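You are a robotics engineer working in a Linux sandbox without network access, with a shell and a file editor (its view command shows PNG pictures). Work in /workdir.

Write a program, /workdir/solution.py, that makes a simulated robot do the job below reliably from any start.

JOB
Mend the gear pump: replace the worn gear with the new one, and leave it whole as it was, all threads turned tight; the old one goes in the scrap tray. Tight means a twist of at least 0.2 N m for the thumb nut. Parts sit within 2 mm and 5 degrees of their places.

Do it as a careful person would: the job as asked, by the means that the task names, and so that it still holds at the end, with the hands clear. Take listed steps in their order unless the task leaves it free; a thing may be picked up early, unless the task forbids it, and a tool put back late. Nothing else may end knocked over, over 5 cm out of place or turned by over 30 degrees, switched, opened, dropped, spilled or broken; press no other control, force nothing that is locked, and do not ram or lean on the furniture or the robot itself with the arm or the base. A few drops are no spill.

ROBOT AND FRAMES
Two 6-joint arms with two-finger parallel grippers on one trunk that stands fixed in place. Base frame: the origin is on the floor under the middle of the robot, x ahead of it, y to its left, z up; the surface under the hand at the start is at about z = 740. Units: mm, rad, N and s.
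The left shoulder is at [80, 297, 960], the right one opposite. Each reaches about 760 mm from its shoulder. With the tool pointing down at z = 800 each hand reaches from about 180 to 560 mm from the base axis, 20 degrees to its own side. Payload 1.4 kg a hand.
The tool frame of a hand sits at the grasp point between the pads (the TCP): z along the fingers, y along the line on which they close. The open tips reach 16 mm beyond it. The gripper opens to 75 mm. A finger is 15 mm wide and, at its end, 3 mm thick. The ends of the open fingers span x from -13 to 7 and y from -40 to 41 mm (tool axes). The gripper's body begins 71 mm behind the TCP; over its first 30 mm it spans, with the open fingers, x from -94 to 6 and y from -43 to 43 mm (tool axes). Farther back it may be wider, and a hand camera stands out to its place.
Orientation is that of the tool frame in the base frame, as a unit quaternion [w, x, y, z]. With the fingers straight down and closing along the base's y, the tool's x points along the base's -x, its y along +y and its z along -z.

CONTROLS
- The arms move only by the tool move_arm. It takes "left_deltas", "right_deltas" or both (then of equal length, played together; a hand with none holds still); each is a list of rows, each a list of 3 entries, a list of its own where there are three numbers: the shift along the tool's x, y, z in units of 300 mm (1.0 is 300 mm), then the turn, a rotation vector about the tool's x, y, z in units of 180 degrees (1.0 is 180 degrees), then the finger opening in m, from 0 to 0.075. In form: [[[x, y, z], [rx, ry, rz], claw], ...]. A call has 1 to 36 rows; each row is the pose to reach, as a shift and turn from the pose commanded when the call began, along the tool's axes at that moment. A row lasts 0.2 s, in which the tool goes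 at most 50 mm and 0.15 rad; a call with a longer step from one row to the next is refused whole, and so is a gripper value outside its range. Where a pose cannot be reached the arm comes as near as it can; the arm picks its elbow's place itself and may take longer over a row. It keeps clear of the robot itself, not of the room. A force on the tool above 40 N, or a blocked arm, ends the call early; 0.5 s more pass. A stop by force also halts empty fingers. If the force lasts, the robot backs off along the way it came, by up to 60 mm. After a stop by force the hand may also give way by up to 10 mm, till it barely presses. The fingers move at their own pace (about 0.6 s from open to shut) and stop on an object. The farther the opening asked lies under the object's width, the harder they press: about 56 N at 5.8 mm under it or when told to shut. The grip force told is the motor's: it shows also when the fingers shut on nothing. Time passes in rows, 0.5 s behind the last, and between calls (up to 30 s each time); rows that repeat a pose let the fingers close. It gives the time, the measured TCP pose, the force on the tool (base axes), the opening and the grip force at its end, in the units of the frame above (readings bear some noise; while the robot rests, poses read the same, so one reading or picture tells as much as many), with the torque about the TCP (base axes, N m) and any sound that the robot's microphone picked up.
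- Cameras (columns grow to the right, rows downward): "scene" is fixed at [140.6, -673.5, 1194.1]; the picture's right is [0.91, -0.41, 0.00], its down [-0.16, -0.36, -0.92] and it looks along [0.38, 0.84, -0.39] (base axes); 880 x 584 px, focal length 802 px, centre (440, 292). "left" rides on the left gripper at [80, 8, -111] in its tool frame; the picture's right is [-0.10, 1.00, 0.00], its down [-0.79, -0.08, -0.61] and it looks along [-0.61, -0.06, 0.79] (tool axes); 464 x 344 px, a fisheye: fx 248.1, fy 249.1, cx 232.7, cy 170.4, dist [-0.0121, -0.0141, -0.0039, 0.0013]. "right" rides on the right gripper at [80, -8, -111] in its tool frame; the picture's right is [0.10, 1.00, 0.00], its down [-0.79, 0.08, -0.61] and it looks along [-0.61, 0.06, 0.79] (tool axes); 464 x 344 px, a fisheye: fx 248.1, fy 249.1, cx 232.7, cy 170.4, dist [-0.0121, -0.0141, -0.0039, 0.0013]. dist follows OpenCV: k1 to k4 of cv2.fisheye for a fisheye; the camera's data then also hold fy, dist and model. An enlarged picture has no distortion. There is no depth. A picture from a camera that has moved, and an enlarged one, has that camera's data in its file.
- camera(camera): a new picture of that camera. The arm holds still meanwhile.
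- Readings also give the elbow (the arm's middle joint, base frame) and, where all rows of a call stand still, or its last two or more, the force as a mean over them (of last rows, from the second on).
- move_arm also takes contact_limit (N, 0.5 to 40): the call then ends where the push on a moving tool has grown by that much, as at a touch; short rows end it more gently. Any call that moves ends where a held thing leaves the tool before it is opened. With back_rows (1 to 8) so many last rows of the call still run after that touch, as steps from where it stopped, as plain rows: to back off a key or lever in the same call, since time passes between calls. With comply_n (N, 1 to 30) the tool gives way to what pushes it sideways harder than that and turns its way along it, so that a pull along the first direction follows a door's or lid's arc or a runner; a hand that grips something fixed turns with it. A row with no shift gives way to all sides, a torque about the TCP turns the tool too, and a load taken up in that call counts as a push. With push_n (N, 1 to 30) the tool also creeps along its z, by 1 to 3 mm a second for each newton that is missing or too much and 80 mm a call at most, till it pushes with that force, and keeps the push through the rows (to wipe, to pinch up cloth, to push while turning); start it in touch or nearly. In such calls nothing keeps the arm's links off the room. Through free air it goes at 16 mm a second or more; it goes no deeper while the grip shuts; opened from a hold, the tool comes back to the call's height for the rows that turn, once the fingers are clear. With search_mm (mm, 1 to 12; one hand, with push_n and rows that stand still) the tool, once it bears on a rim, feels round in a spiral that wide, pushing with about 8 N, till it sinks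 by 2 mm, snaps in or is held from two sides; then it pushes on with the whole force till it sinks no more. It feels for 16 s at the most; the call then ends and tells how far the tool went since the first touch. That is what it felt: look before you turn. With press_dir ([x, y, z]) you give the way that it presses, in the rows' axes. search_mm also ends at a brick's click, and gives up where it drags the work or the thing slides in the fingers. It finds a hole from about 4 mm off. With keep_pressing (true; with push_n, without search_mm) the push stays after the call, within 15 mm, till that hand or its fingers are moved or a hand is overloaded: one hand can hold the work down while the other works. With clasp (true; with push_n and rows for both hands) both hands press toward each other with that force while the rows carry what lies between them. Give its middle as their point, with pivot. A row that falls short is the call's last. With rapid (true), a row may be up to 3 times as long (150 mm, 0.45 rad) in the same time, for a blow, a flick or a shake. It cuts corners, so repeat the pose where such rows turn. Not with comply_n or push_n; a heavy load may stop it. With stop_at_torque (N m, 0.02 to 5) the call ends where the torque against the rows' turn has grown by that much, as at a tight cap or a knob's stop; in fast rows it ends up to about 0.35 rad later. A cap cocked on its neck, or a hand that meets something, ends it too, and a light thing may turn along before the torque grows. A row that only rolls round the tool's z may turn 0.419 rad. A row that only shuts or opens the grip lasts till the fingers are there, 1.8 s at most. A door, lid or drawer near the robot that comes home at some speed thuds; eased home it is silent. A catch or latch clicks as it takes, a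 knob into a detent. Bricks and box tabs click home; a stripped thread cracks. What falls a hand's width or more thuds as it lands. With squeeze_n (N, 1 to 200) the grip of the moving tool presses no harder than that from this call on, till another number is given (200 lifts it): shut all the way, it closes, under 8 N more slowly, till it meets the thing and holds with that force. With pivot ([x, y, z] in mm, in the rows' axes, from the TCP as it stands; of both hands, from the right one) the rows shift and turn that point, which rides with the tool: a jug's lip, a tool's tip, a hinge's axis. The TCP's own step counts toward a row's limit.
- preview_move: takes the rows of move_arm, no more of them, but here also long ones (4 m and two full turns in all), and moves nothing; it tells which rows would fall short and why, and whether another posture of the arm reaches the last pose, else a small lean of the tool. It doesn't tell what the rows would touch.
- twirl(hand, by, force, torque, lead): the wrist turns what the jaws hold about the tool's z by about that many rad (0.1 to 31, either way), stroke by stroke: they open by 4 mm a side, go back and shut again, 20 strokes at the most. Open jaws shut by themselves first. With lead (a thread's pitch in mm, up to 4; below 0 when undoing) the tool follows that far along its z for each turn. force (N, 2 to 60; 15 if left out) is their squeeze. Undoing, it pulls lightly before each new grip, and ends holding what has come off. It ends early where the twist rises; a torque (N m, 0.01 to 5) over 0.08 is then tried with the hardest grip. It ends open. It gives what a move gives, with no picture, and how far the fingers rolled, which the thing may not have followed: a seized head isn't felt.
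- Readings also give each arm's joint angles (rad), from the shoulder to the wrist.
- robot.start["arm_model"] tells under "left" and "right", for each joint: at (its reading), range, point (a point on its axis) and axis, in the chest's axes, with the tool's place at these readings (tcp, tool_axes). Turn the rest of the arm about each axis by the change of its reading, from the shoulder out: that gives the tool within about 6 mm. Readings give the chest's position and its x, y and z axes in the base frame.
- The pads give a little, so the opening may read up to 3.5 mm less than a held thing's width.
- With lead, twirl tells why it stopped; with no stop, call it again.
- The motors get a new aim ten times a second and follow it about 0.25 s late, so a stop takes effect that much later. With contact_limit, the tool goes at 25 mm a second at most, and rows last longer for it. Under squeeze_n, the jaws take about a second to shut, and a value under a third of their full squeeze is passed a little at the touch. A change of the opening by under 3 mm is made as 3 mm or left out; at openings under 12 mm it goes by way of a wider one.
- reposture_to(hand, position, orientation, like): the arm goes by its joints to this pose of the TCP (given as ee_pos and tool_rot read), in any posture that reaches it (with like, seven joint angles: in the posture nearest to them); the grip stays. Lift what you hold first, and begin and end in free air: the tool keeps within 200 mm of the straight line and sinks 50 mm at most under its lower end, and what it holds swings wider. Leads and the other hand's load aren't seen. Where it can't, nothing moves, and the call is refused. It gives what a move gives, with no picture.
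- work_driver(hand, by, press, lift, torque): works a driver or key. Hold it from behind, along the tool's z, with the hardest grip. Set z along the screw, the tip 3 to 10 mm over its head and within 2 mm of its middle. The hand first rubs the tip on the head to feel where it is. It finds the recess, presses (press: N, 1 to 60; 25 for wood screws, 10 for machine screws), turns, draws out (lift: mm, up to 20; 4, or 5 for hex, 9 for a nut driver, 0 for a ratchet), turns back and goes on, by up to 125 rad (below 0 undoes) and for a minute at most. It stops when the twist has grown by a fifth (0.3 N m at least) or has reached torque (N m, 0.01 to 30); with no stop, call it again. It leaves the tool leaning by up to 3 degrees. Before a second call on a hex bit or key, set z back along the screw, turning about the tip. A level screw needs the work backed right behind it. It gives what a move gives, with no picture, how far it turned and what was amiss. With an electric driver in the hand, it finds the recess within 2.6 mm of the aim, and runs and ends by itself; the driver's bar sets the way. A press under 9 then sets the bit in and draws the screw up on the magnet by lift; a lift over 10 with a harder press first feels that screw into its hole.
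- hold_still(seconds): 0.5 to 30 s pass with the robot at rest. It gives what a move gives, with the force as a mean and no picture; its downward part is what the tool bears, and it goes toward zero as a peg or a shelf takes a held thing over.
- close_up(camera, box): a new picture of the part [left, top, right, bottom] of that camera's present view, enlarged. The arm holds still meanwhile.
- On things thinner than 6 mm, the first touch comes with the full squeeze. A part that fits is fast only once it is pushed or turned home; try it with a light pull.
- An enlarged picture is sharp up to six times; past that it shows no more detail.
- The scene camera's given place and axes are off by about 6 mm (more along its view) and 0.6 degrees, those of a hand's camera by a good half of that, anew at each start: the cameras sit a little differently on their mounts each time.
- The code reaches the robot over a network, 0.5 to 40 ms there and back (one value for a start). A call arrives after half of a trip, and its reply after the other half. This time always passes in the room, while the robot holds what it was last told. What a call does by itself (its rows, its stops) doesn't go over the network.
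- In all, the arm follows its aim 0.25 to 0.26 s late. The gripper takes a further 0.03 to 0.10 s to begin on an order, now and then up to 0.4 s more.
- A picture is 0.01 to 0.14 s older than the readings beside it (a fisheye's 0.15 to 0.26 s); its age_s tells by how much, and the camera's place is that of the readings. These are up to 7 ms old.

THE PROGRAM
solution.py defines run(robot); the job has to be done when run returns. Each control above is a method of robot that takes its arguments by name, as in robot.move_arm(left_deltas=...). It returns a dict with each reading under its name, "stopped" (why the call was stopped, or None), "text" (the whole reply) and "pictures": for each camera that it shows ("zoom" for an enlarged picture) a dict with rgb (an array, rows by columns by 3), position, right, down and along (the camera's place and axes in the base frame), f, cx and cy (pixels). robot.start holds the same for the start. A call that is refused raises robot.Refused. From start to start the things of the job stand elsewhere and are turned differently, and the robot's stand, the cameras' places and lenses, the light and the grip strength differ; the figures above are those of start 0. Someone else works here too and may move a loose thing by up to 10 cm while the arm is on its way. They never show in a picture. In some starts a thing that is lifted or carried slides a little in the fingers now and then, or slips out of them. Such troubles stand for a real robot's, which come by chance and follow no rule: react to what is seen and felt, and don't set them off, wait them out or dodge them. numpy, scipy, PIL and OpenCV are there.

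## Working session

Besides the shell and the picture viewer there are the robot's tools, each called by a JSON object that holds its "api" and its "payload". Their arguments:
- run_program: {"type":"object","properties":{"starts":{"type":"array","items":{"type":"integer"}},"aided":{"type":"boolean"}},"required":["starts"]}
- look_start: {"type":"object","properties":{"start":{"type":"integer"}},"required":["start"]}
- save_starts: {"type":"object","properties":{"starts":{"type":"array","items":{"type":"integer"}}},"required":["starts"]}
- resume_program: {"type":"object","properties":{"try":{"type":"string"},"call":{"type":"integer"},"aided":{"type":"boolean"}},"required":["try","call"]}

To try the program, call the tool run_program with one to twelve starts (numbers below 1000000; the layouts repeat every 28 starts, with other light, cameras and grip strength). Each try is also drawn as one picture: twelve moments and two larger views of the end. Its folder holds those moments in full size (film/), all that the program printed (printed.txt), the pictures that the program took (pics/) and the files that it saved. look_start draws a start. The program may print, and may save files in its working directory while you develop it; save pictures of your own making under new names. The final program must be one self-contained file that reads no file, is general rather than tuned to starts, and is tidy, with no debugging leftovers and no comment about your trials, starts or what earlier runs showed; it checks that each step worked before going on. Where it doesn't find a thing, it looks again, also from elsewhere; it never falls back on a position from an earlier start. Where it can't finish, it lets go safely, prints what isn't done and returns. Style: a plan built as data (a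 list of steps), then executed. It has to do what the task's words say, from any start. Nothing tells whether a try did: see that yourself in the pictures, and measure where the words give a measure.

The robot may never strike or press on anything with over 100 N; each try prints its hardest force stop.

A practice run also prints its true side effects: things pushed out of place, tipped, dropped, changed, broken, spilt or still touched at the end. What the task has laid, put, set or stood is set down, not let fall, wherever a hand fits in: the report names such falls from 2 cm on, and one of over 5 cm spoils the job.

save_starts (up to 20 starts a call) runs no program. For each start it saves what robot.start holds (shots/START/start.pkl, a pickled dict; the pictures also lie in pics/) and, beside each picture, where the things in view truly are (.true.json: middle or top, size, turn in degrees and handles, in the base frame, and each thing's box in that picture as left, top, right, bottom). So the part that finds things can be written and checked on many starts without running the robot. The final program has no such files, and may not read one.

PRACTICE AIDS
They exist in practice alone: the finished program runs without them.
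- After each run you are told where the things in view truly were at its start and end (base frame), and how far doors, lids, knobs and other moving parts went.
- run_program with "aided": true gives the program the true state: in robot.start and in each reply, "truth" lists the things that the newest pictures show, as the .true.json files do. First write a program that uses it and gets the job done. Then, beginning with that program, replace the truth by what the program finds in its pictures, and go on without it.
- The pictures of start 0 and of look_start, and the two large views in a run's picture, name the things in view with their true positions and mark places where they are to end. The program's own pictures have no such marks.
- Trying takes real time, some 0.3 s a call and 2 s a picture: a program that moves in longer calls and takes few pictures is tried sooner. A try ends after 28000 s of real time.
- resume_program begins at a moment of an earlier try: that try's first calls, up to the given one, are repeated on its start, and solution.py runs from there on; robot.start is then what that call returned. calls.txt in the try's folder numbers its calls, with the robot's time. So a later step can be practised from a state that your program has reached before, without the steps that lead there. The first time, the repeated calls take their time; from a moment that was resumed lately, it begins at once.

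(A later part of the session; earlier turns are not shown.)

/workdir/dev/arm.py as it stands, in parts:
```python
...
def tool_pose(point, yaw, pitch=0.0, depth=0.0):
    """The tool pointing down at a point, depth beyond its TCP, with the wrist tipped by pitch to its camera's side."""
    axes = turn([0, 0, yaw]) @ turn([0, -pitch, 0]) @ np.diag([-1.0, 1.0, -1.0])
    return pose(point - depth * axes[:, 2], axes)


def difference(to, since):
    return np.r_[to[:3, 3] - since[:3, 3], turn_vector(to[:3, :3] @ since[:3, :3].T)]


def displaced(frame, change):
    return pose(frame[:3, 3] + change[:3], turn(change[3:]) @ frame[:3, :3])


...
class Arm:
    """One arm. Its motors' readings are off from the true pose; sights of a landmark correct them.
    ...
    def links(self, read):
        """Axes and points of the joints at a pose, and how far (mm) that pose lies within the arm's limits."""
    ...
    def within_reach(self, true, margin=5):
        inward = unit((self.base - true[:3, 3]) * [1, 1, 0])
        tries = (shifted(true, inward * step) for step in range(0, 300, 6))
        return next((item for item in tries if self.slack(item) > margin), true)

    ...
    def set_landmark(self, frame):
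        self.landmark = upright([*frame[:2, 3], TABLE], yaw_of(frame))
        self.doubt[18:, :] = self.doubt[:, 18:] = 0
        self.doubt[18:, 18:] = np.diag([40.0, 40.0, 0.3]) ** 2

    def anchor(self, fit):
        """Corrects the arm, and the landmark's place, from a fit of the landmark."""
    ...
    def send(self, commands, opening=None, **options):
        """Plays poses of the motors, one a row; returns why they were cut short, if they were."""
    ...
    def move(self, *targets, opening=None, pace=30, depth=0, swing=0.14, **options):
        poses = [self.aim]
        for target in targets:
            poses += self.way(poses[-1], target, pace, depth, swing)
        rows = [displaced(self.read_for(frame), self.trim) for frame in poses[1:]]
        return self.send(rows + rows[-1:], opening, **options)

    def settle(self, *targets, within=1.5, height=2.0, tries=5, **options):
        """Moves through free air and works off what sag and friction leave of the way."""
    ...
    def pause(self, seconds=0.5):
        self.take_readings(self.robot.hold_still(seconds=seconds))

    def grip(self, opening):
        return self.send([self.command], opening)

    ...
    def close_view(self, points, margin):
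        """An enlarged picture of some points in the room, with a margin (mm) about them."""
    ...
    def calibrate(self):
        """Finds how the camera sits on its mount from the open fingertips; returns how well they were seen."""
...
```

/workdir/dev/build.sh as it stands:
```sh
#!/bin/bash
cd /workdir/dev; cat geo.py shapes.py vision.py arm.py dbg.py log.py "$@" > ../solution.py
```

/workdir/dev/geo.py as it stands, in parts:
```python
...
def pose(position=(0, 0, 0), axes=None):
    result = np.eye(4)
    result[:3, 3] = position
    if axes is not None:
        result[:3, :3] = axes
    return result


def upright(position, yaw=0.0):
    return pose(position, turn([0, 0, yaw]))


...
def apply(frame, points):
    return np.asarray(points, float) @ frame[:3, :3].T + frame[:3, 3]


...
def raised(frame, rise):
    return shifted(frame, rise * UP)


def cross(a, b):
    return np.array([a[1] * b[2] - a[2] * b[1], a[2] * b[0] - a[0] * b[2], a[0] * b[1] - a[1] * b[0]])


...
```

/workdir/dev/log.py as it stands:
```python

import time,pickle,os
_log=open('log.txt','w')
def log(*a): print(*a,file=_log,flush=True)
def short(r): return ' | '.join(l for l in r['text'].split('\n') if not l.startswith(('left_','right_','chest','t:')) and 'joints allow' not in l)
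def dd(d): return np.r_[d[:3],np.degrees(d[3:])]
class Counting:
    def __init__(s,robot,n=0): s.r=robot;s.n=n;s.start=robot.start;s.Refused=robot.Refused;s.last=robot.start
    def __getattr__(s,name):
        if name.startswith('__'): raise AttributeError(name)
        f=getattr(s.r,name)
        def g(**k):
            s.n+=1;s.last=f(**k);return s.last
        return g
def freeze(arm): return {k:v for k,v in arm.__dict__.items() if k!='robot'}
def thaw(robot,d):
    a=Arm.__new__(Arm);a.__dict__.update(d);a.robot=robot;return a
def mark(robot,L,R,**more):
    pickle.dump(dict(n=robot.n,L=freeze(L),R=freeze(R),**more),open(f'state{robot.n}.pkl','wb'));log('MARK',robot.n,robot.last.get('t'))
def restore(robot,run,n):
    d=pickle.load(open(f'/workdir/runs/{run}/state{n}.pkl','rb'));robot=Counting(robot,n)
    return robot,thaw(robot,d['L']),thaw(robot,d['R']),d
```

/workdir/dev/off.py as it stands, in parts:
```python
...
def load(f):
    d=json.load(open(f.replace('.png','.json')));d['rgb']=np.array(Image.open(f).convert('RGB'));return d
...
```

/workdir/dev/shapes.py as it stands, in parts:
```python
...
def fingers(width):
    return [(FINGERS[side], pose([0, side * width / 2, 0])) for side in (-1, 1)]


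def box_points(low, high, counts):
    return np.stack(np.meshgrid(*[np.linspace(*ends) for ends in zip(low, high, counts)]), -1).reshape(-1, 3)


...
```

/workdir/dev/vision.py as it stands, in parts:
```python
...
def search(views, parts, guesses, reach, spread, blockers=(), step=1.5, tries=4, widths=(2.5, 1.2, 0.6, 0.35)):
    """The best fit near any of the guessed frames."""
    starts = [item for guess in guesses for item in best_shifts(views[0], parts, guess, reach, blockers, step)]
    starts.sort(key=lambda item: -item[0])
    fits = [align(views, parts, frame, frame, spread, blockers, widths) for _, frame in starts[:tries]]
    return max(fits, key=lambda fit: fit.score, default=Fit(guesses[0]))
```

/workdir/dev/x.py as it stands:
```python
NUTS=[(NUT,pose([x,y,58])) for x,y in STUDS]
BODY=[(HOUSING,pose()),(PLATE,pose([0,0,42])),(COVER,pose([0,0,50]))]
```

```bash
cd /workdir; grep -n "^def \|^class " runs/010_start0/solution.py | tail -12; awk '/^def restore/{f=1} f' runs/010_start0/solution.py | tail -n +3 | cut -c1-260; head -60 runs/010_start0/log.txt | cut -c1-200
```

```text
610:def dd(d): return np.r_[d[:3],np.degrees(d[3:])]
611:class Counting:
619:def freeze(arm): return {k:v for k,v in arm.__dict__.items() if k!='robot'}
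620:def thaw(robot,d):
622:def mark(robot,L,R,**more):
624:def restore(robot,run,n):
630:def save(view,parts,frame,blockers=(),tag=''):
632:def sight(L,P,parts,reach=8):
638:def show(L,r,tag=''): log(tag,'t',r['t'],'tool',L.tool[:3,3],f'yaw {np.degrees(yaw_of(L.tool@np.diag([-1,1,-1,1]))):.1f}','lean',np.degrees(L.tool[:2,2]),'F',L.force,'T',L.torque,'w',L.width,r[L.side+'_finger_force'],r['stopped'],short(r))
639:def stroke_for(arm,head):
648:def shots(L,c,r,tag):
650:def run(robot):
    return robot,thaw(robot,d['L']),thaw(robot,d['R']),d
NUTS=[(NUT,pose([x,y,58])) for x,y in STUDS]
BODY=[(HOUSING,pose()),(PLATE,pose([0,0,42])),(COVER,pose([0,0,50]))]
N=[0]
def save(view,parts,frame,blockers=(),tag=''):
    N[0]+=1;Image.fromarray(overlay(view,parts,frame,blockers)).save(f'o{N[0]:03d}{tag}.png')
def sight(L,P,parts,reach=8):
    L.pause()
    v=L.close_view(apply(P,[0,0,35]),95)
    fit=search([v],parts,[P],reach,[8,8,8,4,4,4],L.blockers(),step=2,widths=(4,2.5,1.5,1,0.6,0.35) if reach>10 else (2,1.2,.6,.35))
    save(v,parts,fit.frame,L.blockers())
    b=L.tool;f=L.anchor(fit,P,[0,0,40]);log(f'sight {fit.score:.2f} {fit.count} corr',dd(difference(L.tool,b)),'left',dd(difference(f,P)));return v
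def show(L,r,tag=''): log(tag,'t',r['t'],'tool',L.tool[:3,3],f'yaw {np.degrees(yaw_of(L.tool@np.diag([-1,1,-1,1]))):.1f}','lean',np.degrees(L.tool[:2,2]),'F',L.force,'T',L.torque,'w',L.width,r[L.side+'_finger_force'],r['stopped'],short(r))
def stroke_for(arm,head):
    best=None
    yaws=np.radians(np.arange(-170,171,5))
    for pitch in np.radians([15,20,25,30]):
        ok=np.array([min(arm.slack(grasp_pose(head+[0,0,z],y,pitch,9.5)) for z in (0,25))>5 for y in yaws])
        runs=np.split(np.flatnonzero(ok),np.flatnonzero(np.diff(np.flatnonzero(ok))>1)+1)
        run_=max(runs,key=len)
        if len(run_) and (best is None or len(run_)>best[0]+6): best=(len(run_),pitch,yaws[run_[0]],yaws[run_[-1]])
    return best[1:]
def shots(L,c,r,tag):
    L.pause();v=L.close_view(c,r);N[0]+=1;pickle.dump((v.rgb,v.focal,v.middle,v.place,L.tool,L.width),open(f'v{N[0]:03d}{tag}.pkl','wb'));return v
def run(robot):
    robot=Counting(robot)
    L=Arm(robot,'left');R=Arm(robot,'right')
    T={o['name']:o for o in robot.start['truth']};P=pose([*T['pump cover']['centre'][:2],740])
    R.move(tool_pose([230,-330,1000],0))
    L.move(tool_pose([300,420,940],0));log('cal',L.calibrate(),L.mount[:3,3])
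    L.move(tool_pose(apply(P,[-30,0,170]),0));sight(L,P,BODY+NUTS,30)
    for k in range(4):
        n=apply(P,[*STUDS[k],0]);rise=0;rest=BODY+NUTS[k+1:]
        th,y0,y1=stroke_for(L,n+[0,0,77.5]);log('stroke',np.degrees([th,y0,y1]))
        G=lambda y,z:grasp_pose(n+[0,0,z+77.5],y,th,9.5)
        L.move(G(0,50),opening=35);sight(L,P,BODY+NUTS[k:])
        L.move(G(y1,25));sight(L,P,BODY+NUTS[k:])
        L.move(G(0,25),G(y0,25));sight(L,P,BODY+NUTS[k:])
        show(L,L.settle(G(y0,0),pace=15))
        ys=np.linspace(y0,y1,int((y1-y0)/0.14)+2)[1:];d=(y1-y0)/6.283
        for i in range(20):
            t=time.time()
            L.grip(0,30)
            r=L.move(*[G(y,rise+(y-y0)/6.283) for y in ys]);show(L,r,'turn');rise+=d
            if rise>4.4:
                z=L.tool[2,3];r=L.move(G(y1,rise+6),pace=2,contact_limit=12);show(L,r,f'pull {rise:.1f} rose {L.tool[2,3]-z:.1f}')
                if L.tool[2,3]-z>3.5: break
                L.move(G(y1,rise))
            L.grip(35)
            L.move(*[G(y,rise) for y in ys[::-1]],G(y0,rise));log(f'{time.time()-t:.1f}s')
        show(L,L.move(G(y1,30),pace=5,contact_limit=15),'up')
        v=shots(L,n+[0,0,85],45,'held')
        spot=apply(P,[-120+45*k,130,0])
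        H=lambda z:grasp_pose(spot+[0,0,19.5+z],0,th,9.5)
        L.move(G(y1,45),H(100),H(15));v=shots(L,spot+[0,0,20],45,'park')
        show(L,L.move(H(-3),pace=2,contact_limit=5),'down');L.grip(40);L.move(H(110))
        mark(robot,L,R,P=P)
    for y in (-90,0,90):
        L.move(grasp_pose(apply(P,[0,0,110]),np.radians(y),.26,0),opening=75);sight(L,P,BODY);shots(L,apply(P,[0,0,55]),70,'cover')
    mark(robot,L,R,P=P)
cal 0.8654396435028958 [  81.88    7.92 -109.23]
sight 0.61 898 corr [ 1.16  1.76  1.7   0.28  0.61 -1.92] left [-0.    0.02  0.01 -0.   -0.01  0.  ]
stroke [  15. -130.   90.]
sight 0.60 936 corr [-1.39 -0.04  0.63  0.12  0.11  0.08] left [ 0.01 -0.01 -0.04 -0.03  0.02 -0.02]
sight 0.67 771 corr [ 0.86  0.01 -0.63 -0.5  -0.62  0.14] left [-0.14  0.06  0.06  0.15  0.24  0.06]
sight 0.58 802 corr [ 0.47 -1.66  0.45  0.3  -0.49 -0.08] left [-0.12 -0.08  0.02 -0.14  0.23 -0.03]
 t 25.8 tool [412.97 185.51 827.03] yaw -129.9 lean [ -9.38 -11.26] F [3.8 0.2 0.6] T [0.   0.07 0.04] w 35.0 0.0 None 
turn t 33.2 tool [410.89 181.14 826.68] yaw 89.8 lean [ 0.46 14.54] F [-1.7  1.6 -0.6] T [-0.01  0.    0.  ] w 24.6 25.9 None 
10.3s
turn t 47.9 tool [411.12 181.03 828.57] yaw 89.7 lean [ 0.39 14.78] F [-2.9  1.1  0.3] T [-0.05 -0.22 -0.04] w 24.6 25.7 None 
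9.4s
turn t 62.9 tool [411.04 181.33 829.97] yaw 89.8 lean [ 0.38 14.77] F [-3.1  1.5  0.7] T [-0.03 -0.21 -0.08] w 25.1 27.8 None 
9.9s
turn t 77.8 tool [410.94 181.73 830.17] yaw 90.0 lean [ 0.36 14.62] F [-2.8  2.  -0.8] T [ 0.   -0.13 -0.06] w 24.8 26.3 None 
7.4s
turn t 92.6 tool [411.04 182.13 830.56] yaw 90.0 lean [ 0.28 14.54] F [-5.4  2.8  0.5] T [ 0.   -0.12 -0.01] w 24.6 26.9 None 
5.6s
turn t 107.9 tool [411.06 182.23 831.26] yaw 89.7 lean [ 0.31 14.86] F [-1.9  1.7  0.6] T [-0.04 -0.08 -0.04] w 25.1 26.9 None 
4.6s
turn t 122.9 tool [411.65 181.82 831.05] yaw 89.8 lean [ 0.22 14.62] F [ 1.2 -0.5 -0.2] T [-0.01 -0.06 -0.05] w 24.8 26.1 None 
4.9s
turn t 137.8 tool [411.07 181.72 832.65] yaw 89.8 lean [ 0.14 14.54] F [-2.4  2.   0.1] T [-0.02 -0.09 -0.04] w 24.6 26.9 None 
pull 4.9 rose 0.3 t 139.3 tool [410.78 182.02 832.95] yaw 90.0 lean [-0.04 14.69] F [-3.5  1.7 -3.5] T [-0.05 -0.11 -0.06] w 24.6 26.7 None 
6.3s
turn t 155.2 tool [411.98 182.31 832.95] yaw 90.0 lean [ 0.2  14.62] F [ 3.3 -2.3  0.2] T [ 0.   -0.07 -0.08] w 25.1 26.6 None 
pull 5.5 rose 0.3 t 156.8 tool [410.88 181.31 833.25] yaw 90.0 lean [ 0.04 14.77] F [-0.8  0.7 -3. ] T [-0.04  0.   -0.03] w 25.1 26.5 None 
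5.9s
turn t 172.5 tool [411.19 181.61 833.84] yaw 89.8 lean [-0.1  14.77] F [-1.9  1.3  0.8] T [ 0.02  0.01 -0.01] w 24.9 26.5 None 
pull 6.1 rose 2.4 t 174.0 tool [410.92 181.7  836.22] yaw 89.9 lean [-0.35 14.85] F [-0.7  0.5 -0.9] T [ 0.03 -0.04 -0.01] w 24.9 26.3 None 
5.7s
turn t 189.8 tool [410.79 182.01 833.65] yaw 89.8 lean [ 0.14 14.85] F [-1.1  0.8 -0.6] T [-0.01 -0.01 -0.05] w 24.5 26.2 None 
pull 6.7 rose 2.8 t 191.3 tool [410.63 182.1  836.43] yaw 89.9 lean [-0.19 15.01] F [-0.4  0.3 -0.4] T [ 0.02 -0.03 -0.04] w 24.5 27.1 None 
6.4s
turn t 207.3 tool [411.   182.21 834.25] yaw 89.9 lean [ 0.05 14.93] F [-2.9  1.3 -0.4] T [ 0.03  0.01 -0.01] w 24.9 26.9 None 
pull 7.3 rose 3.0 t 208.8 tool [410.34 182.2  837.23] yaw 89.7 lean [-0.33 15.16] F [ 0.1 -0.2 -0.5] T [ 0.03 -0.01 -0.05] w 24.9 26.4 None 
6.9s
turn t 224.7 tool [410.81 181.8  835.05] yaw 89.9 lean [ 0.21 15.09] F [-1.6  0.9  0.9] T [-0.01 -0.03  0.  ] w 25.1 27.2 None 
pull 7.9 rose 1.9 t 226.3 tool [410.53 182.1  836.94] yaw 89.9 lean [-0.04 15.16] F [-0.8  0.9 -1.2] T [-0.02 -0.03  0.02] w 25.1 26.8 None 
6.0s
turn t 242.0 tool [410.5  181.1  835.04] yaw 90.0 lean [-0.04 14.84] F [-4.9  2.7  0. ] T [ 0.03 -0.06 -0.03] w 24.5 26.4 None 
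pull 8.6 rose 3.6 t 243.5 tool [410.85 181.48 838.62] yaw 90.0 lean [-0.38 15.01] F [ 0.4  0.4 -1.3] T [-0.01 -0.01 -0.03] w 24.5 26.8 None 
up t 245.0 tool [410.22 182.24 851.38] yaw 89.9 lean [-0.6  15.08] F [ 0.6  0.6 -1.7] T [ 0.   -0.06 -0.01] w 24.5 27.0 None 
down t 253.1 tool [316.23 360.02 772.42] yaw 0.0 lean [14.77 -0.1 ] F [-0.6 -0.1  0.8] T [0.02 0.02 0.01] w 24.5 27.2 stopped in row 9 (left hand): the force on the tool changed by as much as was aske
MARK 93 255.6
stroke [  15. -130.   95.]
sight 0.52 840 corr [-2.14  2.35  0.46  0.17  0.8  -0.14] left [ 0.06  0.05  0.03  0.05 -0.14  0.01]
sight 0.67 706 corr [ 1.87 -0.49 -0.97 -0.37 -0.48  0.08] left [-0.04  0.02  0.08  0.11  0.09  0.02]
sight 0.60 828 corr [-0.15 -1.12  0.47  0.54 -0.52 -0.02] left [-0.21 -0.1   0.05 -0.16  0.43 -0.  ]
 t 274.0 tool [467.   186.25 826.79] yaw -129.8 lean [ -9.37 -11.09] F [-1.2 -0.4  0.3] T [ 0.03 -0.03  0.02] w 35.6 0.1 None 
turn t 281.9 tool [464.9  180.99 826.15] yaw 94.8 lean [-1.07 14.82] F [-1.9  1.6 -1.1] T [-0.02 -0.04 -0.05] w 24.6 26.3 None 
9.5s
turn t 297.1 tool [465.12 181.69 828.05] yaw 94.8 lean [-1.15 14.74] F [-0.4  0.3 -0.7] T [ 0.02  0.08 -0.03] w 24.9 26.7 None 
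8.7s
turn t 312.8 tool [465.43 181.28 829.15] yaw 94.7 lean [-1.06 14.81] F [ 0.  -0.2 -0.1] T [ 0.02  0.1  -0.07] w 24.6 26.3 None 
8.5s
turn t 328.0 tool [465.04 181.68 829.36] yaw 94.8 lean [-1.08 14.98] F [-1.8  1.5  0.1] T [ 0.01  0.03 -0.04] w 24.8 26.1 None 
7.4s
turn t 343.4 tool [465.35 181.27 830.37] yaw 94.7 lean [-0.82 14.9 ] F [ 3.7 -0.1 -0.1] T [ 0.04 -0.1  -0.05] w 24.8 25.8 None 
4.8s
turn t 358.4 tool [465.15 181.28 831.05] yaw 94.5 lean [-1.04 14.82] F [ 0.   0.3 -0.6] T [ 0.   -0.08 -0.07] w 24.6 25.7 None 
```

```bash
cd /workdir; cat > /tmp/e2.py <<'E'
def run(robot):
    L=Arm(robot,'left');R=Arm(robot,'right');D=np.radians
    T={o['name']:o for o in robot.start['truth']};P=pose([*T['pump cover']['centre'][:2],740])
    R.move(tool_pose([260,-330,980],0,D(15)),opening=75)
    L.move(tool_pose([290,420,980],0,D(15)),opening=75);L.pause();L.calibrate()
    parts=BODY+NUTS;L.set_landmark(P);pts=box_points((-55,-80,0),(55,80,82),(2,2,2))
    for k,(d,y) in enumerate((([-50,0,170],0),([-40,70,130],-1.1),([0,0,120],1.57))):
        L.move(L.within_reach(tool_pose(apply(L.landmark,d),y,D(15))),opening=75);L.pause()
        v=L.close_view(apply(L.landmark,pts),25 if k==0 else 5)
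        fit=search([v],parts,[L.landmark@upright([0,0,0],a) for a in ((-.1,0,.1) if k==0 else (0,))],36 if k==0 else 14,[8,8,8,4,4,4],L.fingers(),step=2,widths=(4,2.5,1.5,1,0.6,0.35))
        L.anchor(fit)
    G=tool_pose(apply(L.landmark,[0,0,68.5]),D(90),0,7.5)
    L.settle(raised(G,40),opening=40);L.settle(G);L.grip(0);L.pause()
    c0=L.command;data=[];rng=np.random.default_rng(0)
    for k in range(36):
        ax,pt,_=L.links(L.read);J=np.vstack([np.cross(ax,L.read[:3,3]-pt).T,ax.T])
        d=np.r_[rng.normal(size=3)*4,rng.normal(size=3)*.025]
        L.send([displaced(c0,d)]*3);L.pause(.5)
        data.append((L.command,L.read,L.force,L.torque,J))
    L.send([c0]*2);L.grip(40);L.move(raised(G,60))
    pickle.dump(data,open('k.pkl','wb'))
E
dev/build.sh x.py /tmp/e2.py
```

```text
(no output)
```

{"api": "run_program", "payload": {"starts": [0,4], "aided": true}}

```text
start 0: the program ran to its end; ended at 105 s after 93 calls; force stops 0; side effects: none; picture: runs/016_start0/film.png
truly, at the start (base frame, mm): new gear middle [500.0, 56.0, 768.0], turned -120.0 degrees; beige wear plate middle [438.0, 230.0, 786.0], turned -90.0 degrees; pump cover middle [438.0, 230.0, 801.0], turned -90.0 degrees; thumb nut middle [411.0, 276.0, 810.0], turned -90.0 degrees; thumb nut middle [465.0, 276.0, 810.0], turned -90.0 degrees; thumb nut middle [411.0, 184.0, 810.0], turned -90.0 degrees; thumb nut middle [465.0, 184.0, 810.0], turned -90.0 degrees; scrap top [538.0, -150.0, 744.0], turned -90.0 degrees; gear holder middle [418.0, 10.0, 749.0], turned -90.0 degrees; scrap tray middle [538.0, -150.0, 754.0], turned -90.0 degrees; leaflet middle [685.0, 147.0, 873.0], turned -90.0 degrees
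truly, at the end (base frame, mm): new gear middle [500.0, 56.0, 768.0], turned -120.0 degrees; beige wear plate middle [438.0, 230.0, 786.0], turned -90.0 degrees; pump cover middle [438.0, 230.0, 801.0], turned -90.0 degrees; thumb nut middle [411.0, 276.0, 810.0], turned -90.0 degrees; thumb nut middle [465.0, 276.0, 810.0], turned -90.0 degrees; thumb nut middle [411.0, 184.0, 810.0], turned -90.0 degrees; thumb nut middle [465.0, 184.0, 810.0], turned -90.0 degrees; scrap top [538.0, -150.0, 744.0], turned -90.0 degrees; gear holder middle [418.0, 10.0, 749.0], turned -90.0 degrees; leaflet middle [685.0, 147.0, 873.0], turned -90.0 degrees; green lead middle [359.0, -488.0, 743.0]; green plug middle [477.0, -462.0, 747.0], turned -90.0 degrees; green plug middle [477.0, -514.0, 747.0], turned -90.0 degrees; yellow plug middle [474.0, -566.0, 747.0], turned -90.0 degrees; scrap tray middle [538.0, -150.0, 754.0], turned -90.0 degrees

start 4: the program ran to its end; ended at 107 s after 95 calls; force stops 0; side effects: none; picture: runs/016_start4/film.png
truly, at the start (base frame, mm): new gear middle [446.0, -186.0, 768.0], turned -23.0 degrees; beige wear plate middle [538.0, 130.0, 786.0], turned -90.0 degrees; pump cover middle [538.0, 130.0, 801.0], turned -90.0 degrees; thumb nut middle [511.0, 176.0, 810.0], turned -90.0 degrees; thumb nut middle [565.0, 176.0, 810.0], turned -90.0 degrees; thumb nut middle [511.0, 84.0, 810.0], turned -90.0 degrees; thumb nut middle [565.0, 84.0, 810.0], turned -90.0 degrees; scrap top [638.0, -250.0, 744.0], turned -90.0 degrees; gear holder middle [518.0, -90.0, 749.0], turned -90.0 degrees
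truly, at the end (base frame, mm): new gear middle [446.0, -186.0, 768.0], turned -23.0 degrees; beige wear plate middle [538.0, 130.0, 786.0], turned -90.0 degrees; pump cover middle [538.0, 130.0, 801.0], turned -90.0 degrees; thumb nut middle [511.0, 176.0, 810.0], turned -90.0 degrees; thumb nut middle [565.0, 176.0, 810.0], turned -90.0 degrees; thumb nut middle [511.0, 84.0, 810.0], turned -90.0 degrees; thumb nut middle [565.0, 84.0, 810.0], turned -90.0 degrees; scrap top [638.0, -250.0, 744.0], turned -90.0 degrees; leaflet middle [734.0, 156.0, 873.0], turned -95.0 degrees; gear holder middle [518.0, -90.0, 749.0], turned -90.0 degrees; green lead middle [459.0, -588.0, 743.0]; scrap tray middle [638.0, -250.0, 754.0], turned -90.0 degrees
```

```bash
cd /workdir; cat > /tmp/a.py <<'E'
exec(open('/workdir/dev/env.py').read())
import glob
for d in sorted(glob.glob('runs/016_*')):
    print(d,open(d+'/log.txt').read()[:400])
    data=pickle.load(open(d+'/k.pkl','rb'))
    Q=[];Tq=[];M=[]
    for c,r,F,T,J in data:
        Q.append(np.linalg.solve(J,difference(c,r)));Tq.append(-J.T@np.r_[F,T*1000]/1000);M.append(np.linalg.solve(J,difference(r,data[0][1])))
    Q=np.array(Q);Tq=np.array(Tq);M=np.array(M)
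    for j in range(6):
        p=np.polyfit(Q[:,j],Tq[:,j],1);print(j,p,'res',np.std(np.polyval(p,Q[:,j])-Tq[:,j]).round(3),'sd q',np.degrees(Q[:,j].std()).round(2),'moved',np.degrees(M[:,j].std()).round(2))
E
python /tmp/a.py
```

```text
runs/016_start0 calibrate left 0.94 [  81.82    7.89 -109.08]

0 [68.71  0.  ] res 0.227 sd q 0.44 moved 0.48
1 [23.73  0.05] res 0.682 sd q 0.62 moved 0.95
2 [91.67  0.07] res 0.465 sd q 0.76 moved 1.55
3 [-5.91  0.08] res 0.548 sd q 0.91 moved 1.81
4 [ 5.81 -0.01] res 0.101 sd q 0.88 moved 0.9
5 [ 9.1  -0.01] res 0.113 sd q 1.15 moved 0.55
runs/016_start4 calibrate left 0.95 [  81.69    6.23 -114.18]
   STOP left left hand out of reach, approached as far as the arm can: row 2 (row 2: joint 4 at its end (1 is at the shoulder); short by 11.0 mm and 0.052 rad)
   unsettled 0 [16.51 -4.87  2.87 -3.69 -0.96  0.26] trim [0. 0. 0. 0. 0. 0.]
   STOP left left hand out of reach, approached as far as the arm can: row 2 (row 2: joint 4 at its end (1 is at the
0 [62.87  0.34] res 0.431 sd q 0.35 moved 0.39
1 [-18.7    1.01] res 1.214 sd q 1.59 moved 4.08
2 [13.52  0.75] res 1.613 sd q 2.91 moved 7.26
3 [-21.57   1.28] res 1.275 sd q 2.04 moved 5.27
4 [ 5.06 -0.09] res 0.128 sd q 0.93 moved 0.96
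5 [ 7.76 -0.02] res 0.287 sd q 1.09 moved 0.47
```

```bash
cd /workdir; cat > /tmp/a.py <<'E'
exec(open('/workdir/dev/env.py').read())
st=pickle.load(open('/workdir/shots/0/start.pkl','rb'))
class Rb: start=st
L=Arm(Rb,'left')
G=tool_pose([438,230,850],np.pi/2,0,7.5)
ax,pt,_=L.links(G);p=apply(G,[0,0,18]);J=np.vstack([np.cross(ax,p-pt).T,ax.T])
for K in ([80,80,80,10,10,10],[80,80,80,40,10,10]):
    C=J@np.diag(1/np.array(K)/1000)@J.T
    d=C@np.r_[0,0,-4.5,0,0,0];print(K,d[:3],np.degrees(d[3:]));print(C[:3,:3])
data=pickle.load(open('runs/016_start0/k.pkl','rb'))
Q=np.array([np.linalg.solve(J,difference(c,r)) for c,r,F,T,J in data]);Tq=np.array([-J.T@np.r_[F,T*1000]/1000 for c,r,F,T,J in data])
print(np.corrcoef(Q.T,Tq.T)[:6,6:]); print(Tq.std(0)/Q.std(0))
print(np.array([d[2] for d in data]).std(0))
E
python /tmp/a.py; cut -c1-220 runs/011_start0/log.txt | sed -n 1,60p | grep -v sight | tail -32
```

```text
[80, 80, 80, 10, 10, 10] [ -7.24   4.15 -11.4 ] [1.27 1.93 0.  ]
[[ 8.65 -0.01  1.61]
 [-0.01  5.21 -0.92]
 [ 1.61 -0.92  2.53]]
[80, 80, 80, 40, 10, 10] [ -6.98   4.13 -11.39] [1.26 1.87 0.  ]
[[ 3.66  0.33  1.55]
 [ 0.33  5.19 -0.92]
 [ 1.55 -0.92  2.53]]
[[ 0.92  0.18 -0.21 -0.25  0.02  0.12]
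 [ 0.4   0.35 -0.42 -0.7  -0.11 -0.26]
 [-0.36  0.58  0.93  0.85 -0.03  0.45]
 [-0.16 -0.68 -0.38 -0.17  0.04 -0.34]
 [-0.42 -0.07  0.29  0.36  0.66  0.2 ]
 [ 0.25  0.12  0.04  0.05  0.15  0.85]]
[74.85 67.26 98.22 34.89  8.78 10.68]
[4.64 1.52 2.01]
 t 1264.6 tool [459.78 182.54 832.12] yaw 89.9 lean [ 0.07 14.97] F [-1.   1.2  1.4] T [-0.05 -0.01 -0.01] w 37.9 0.0 None 
up t 1268.4 tool [457.73 183.09 869.95] yaw 89.8 lean [-1.04 15.25] F [-2.   1.  -2.7] T [-0.03 -0.03 -0.02] w 26.0 27.3 None 
nut 0.7713372246968669 [ -0.73  -0.79 105.05] 20.254205799551674
down t 1275.2 tool [360.16 358.97 769.22] yaw -2.7 lean [19.51 19.71] F [-0.4 -0.2  0.4] T [0.02 0.02 0.  ] w 26.0 27.0 stopped in row 8 (left hand): the force on the tool changed by as much as was asked; the commanded p
 t 1284.3 tool [411.21 273.27 833.25] yaw 89.8 lean [ 0.31 14.83] F [2.6 0.  1.6] T [ 0.02  0.04 -0.02] w 37.1 0.1 None 
up t 1288.1 tool [409.07 272.88 870.61] yaw 89.8 lean [-0.72 14.72] F [-0.2  0.3 -1.4] T [-0.05 -0.02 -0.02] w 24.8 25.9 None 
nut 0.7035018102307845 [ -2.52  -4.07 106.97] 3.9005639280798348
down t 1294.4 tool [451.55 358.79 769.23] yaw 0.2 lean [17.93 -0.15] F [0.3 0.  0. ] T [0.04 0.03 0.02] w 24.8 26.3 stopped in row 5 (left hand): the force on the tool changed by as much as was asked; the commanded pose 
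MARK 484 1296.8
 t 1309.2 tool [438.27 227.11 816.29] yaw 90.0 lean [-0.01 14.83] F [-0.9  1.1  3.3] T [-0.02 -0.05 -0.03] w 44.8 0.0 None 
cover t 1310.9 tool [438.36 226.91 816.3 ] yaw 90.1 lean [ 0.14 14.67] F [-0.9  0.6  4.1] T [-0.02 -0.26  0.  ] w 25.9 28.9 None 
up t 1314.6 tool [431.36 228.27 839.15] yaw 89.9 lean [-2.   15.02] F [-0.2  0.1 -5.5] T [-0.03 -0.03 -0.01] w 25.9 28.8 None 
down t 1321.7 tool [331.59 454.48 769.56] yaw 90.2 lean [-1.11 14.36] F [-0.6 -0.5 -0.5] T [ 0.11 -0.07 -0.04] w 25.9 29.2 stopped in row 3 (left hand): the force on the tool changed by as much as was asked; the commande
MARK 514 None
 t 1337.4 tool [437.57 227.47 798.64] yaw 89.9 lean [-0.04 14.87] F [-1.1  0.4  0.5] T [-0.04  0.02  0.01] w 74.9 0.1 None 
plate t 1338.9 tool [437.15 227.47 797.84] yaw 89.8 lean [-0.11 14.95] F [1.  0.  0.4] T [-0.04  0.08  0.  ] w 55.9 27.5 None 
up t 1341.3 tool [436.66 227.67 798.04] yaw 89.9 lean [-0.36 15.03] F [-0.9 -0.2 -1. ] T [-0.02  0.14 -0.01] w 55.9 28.0 stopped in row 10 (left hand): the force on the tool changed by as much as was asked; the commanded
down t 1348.4 tool [435.7  457.02 768.66] yaw 89.8 lean [-0.46 15.12] F [-1.6  0.4  1. ] T [0.03 0.06 0.02] w 55.3 27.4 stopped in row 2 (left hand): the force on the tool changed by as much as was asked; the commanded p
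MARK 535 1354.4
MARK 555 None
```

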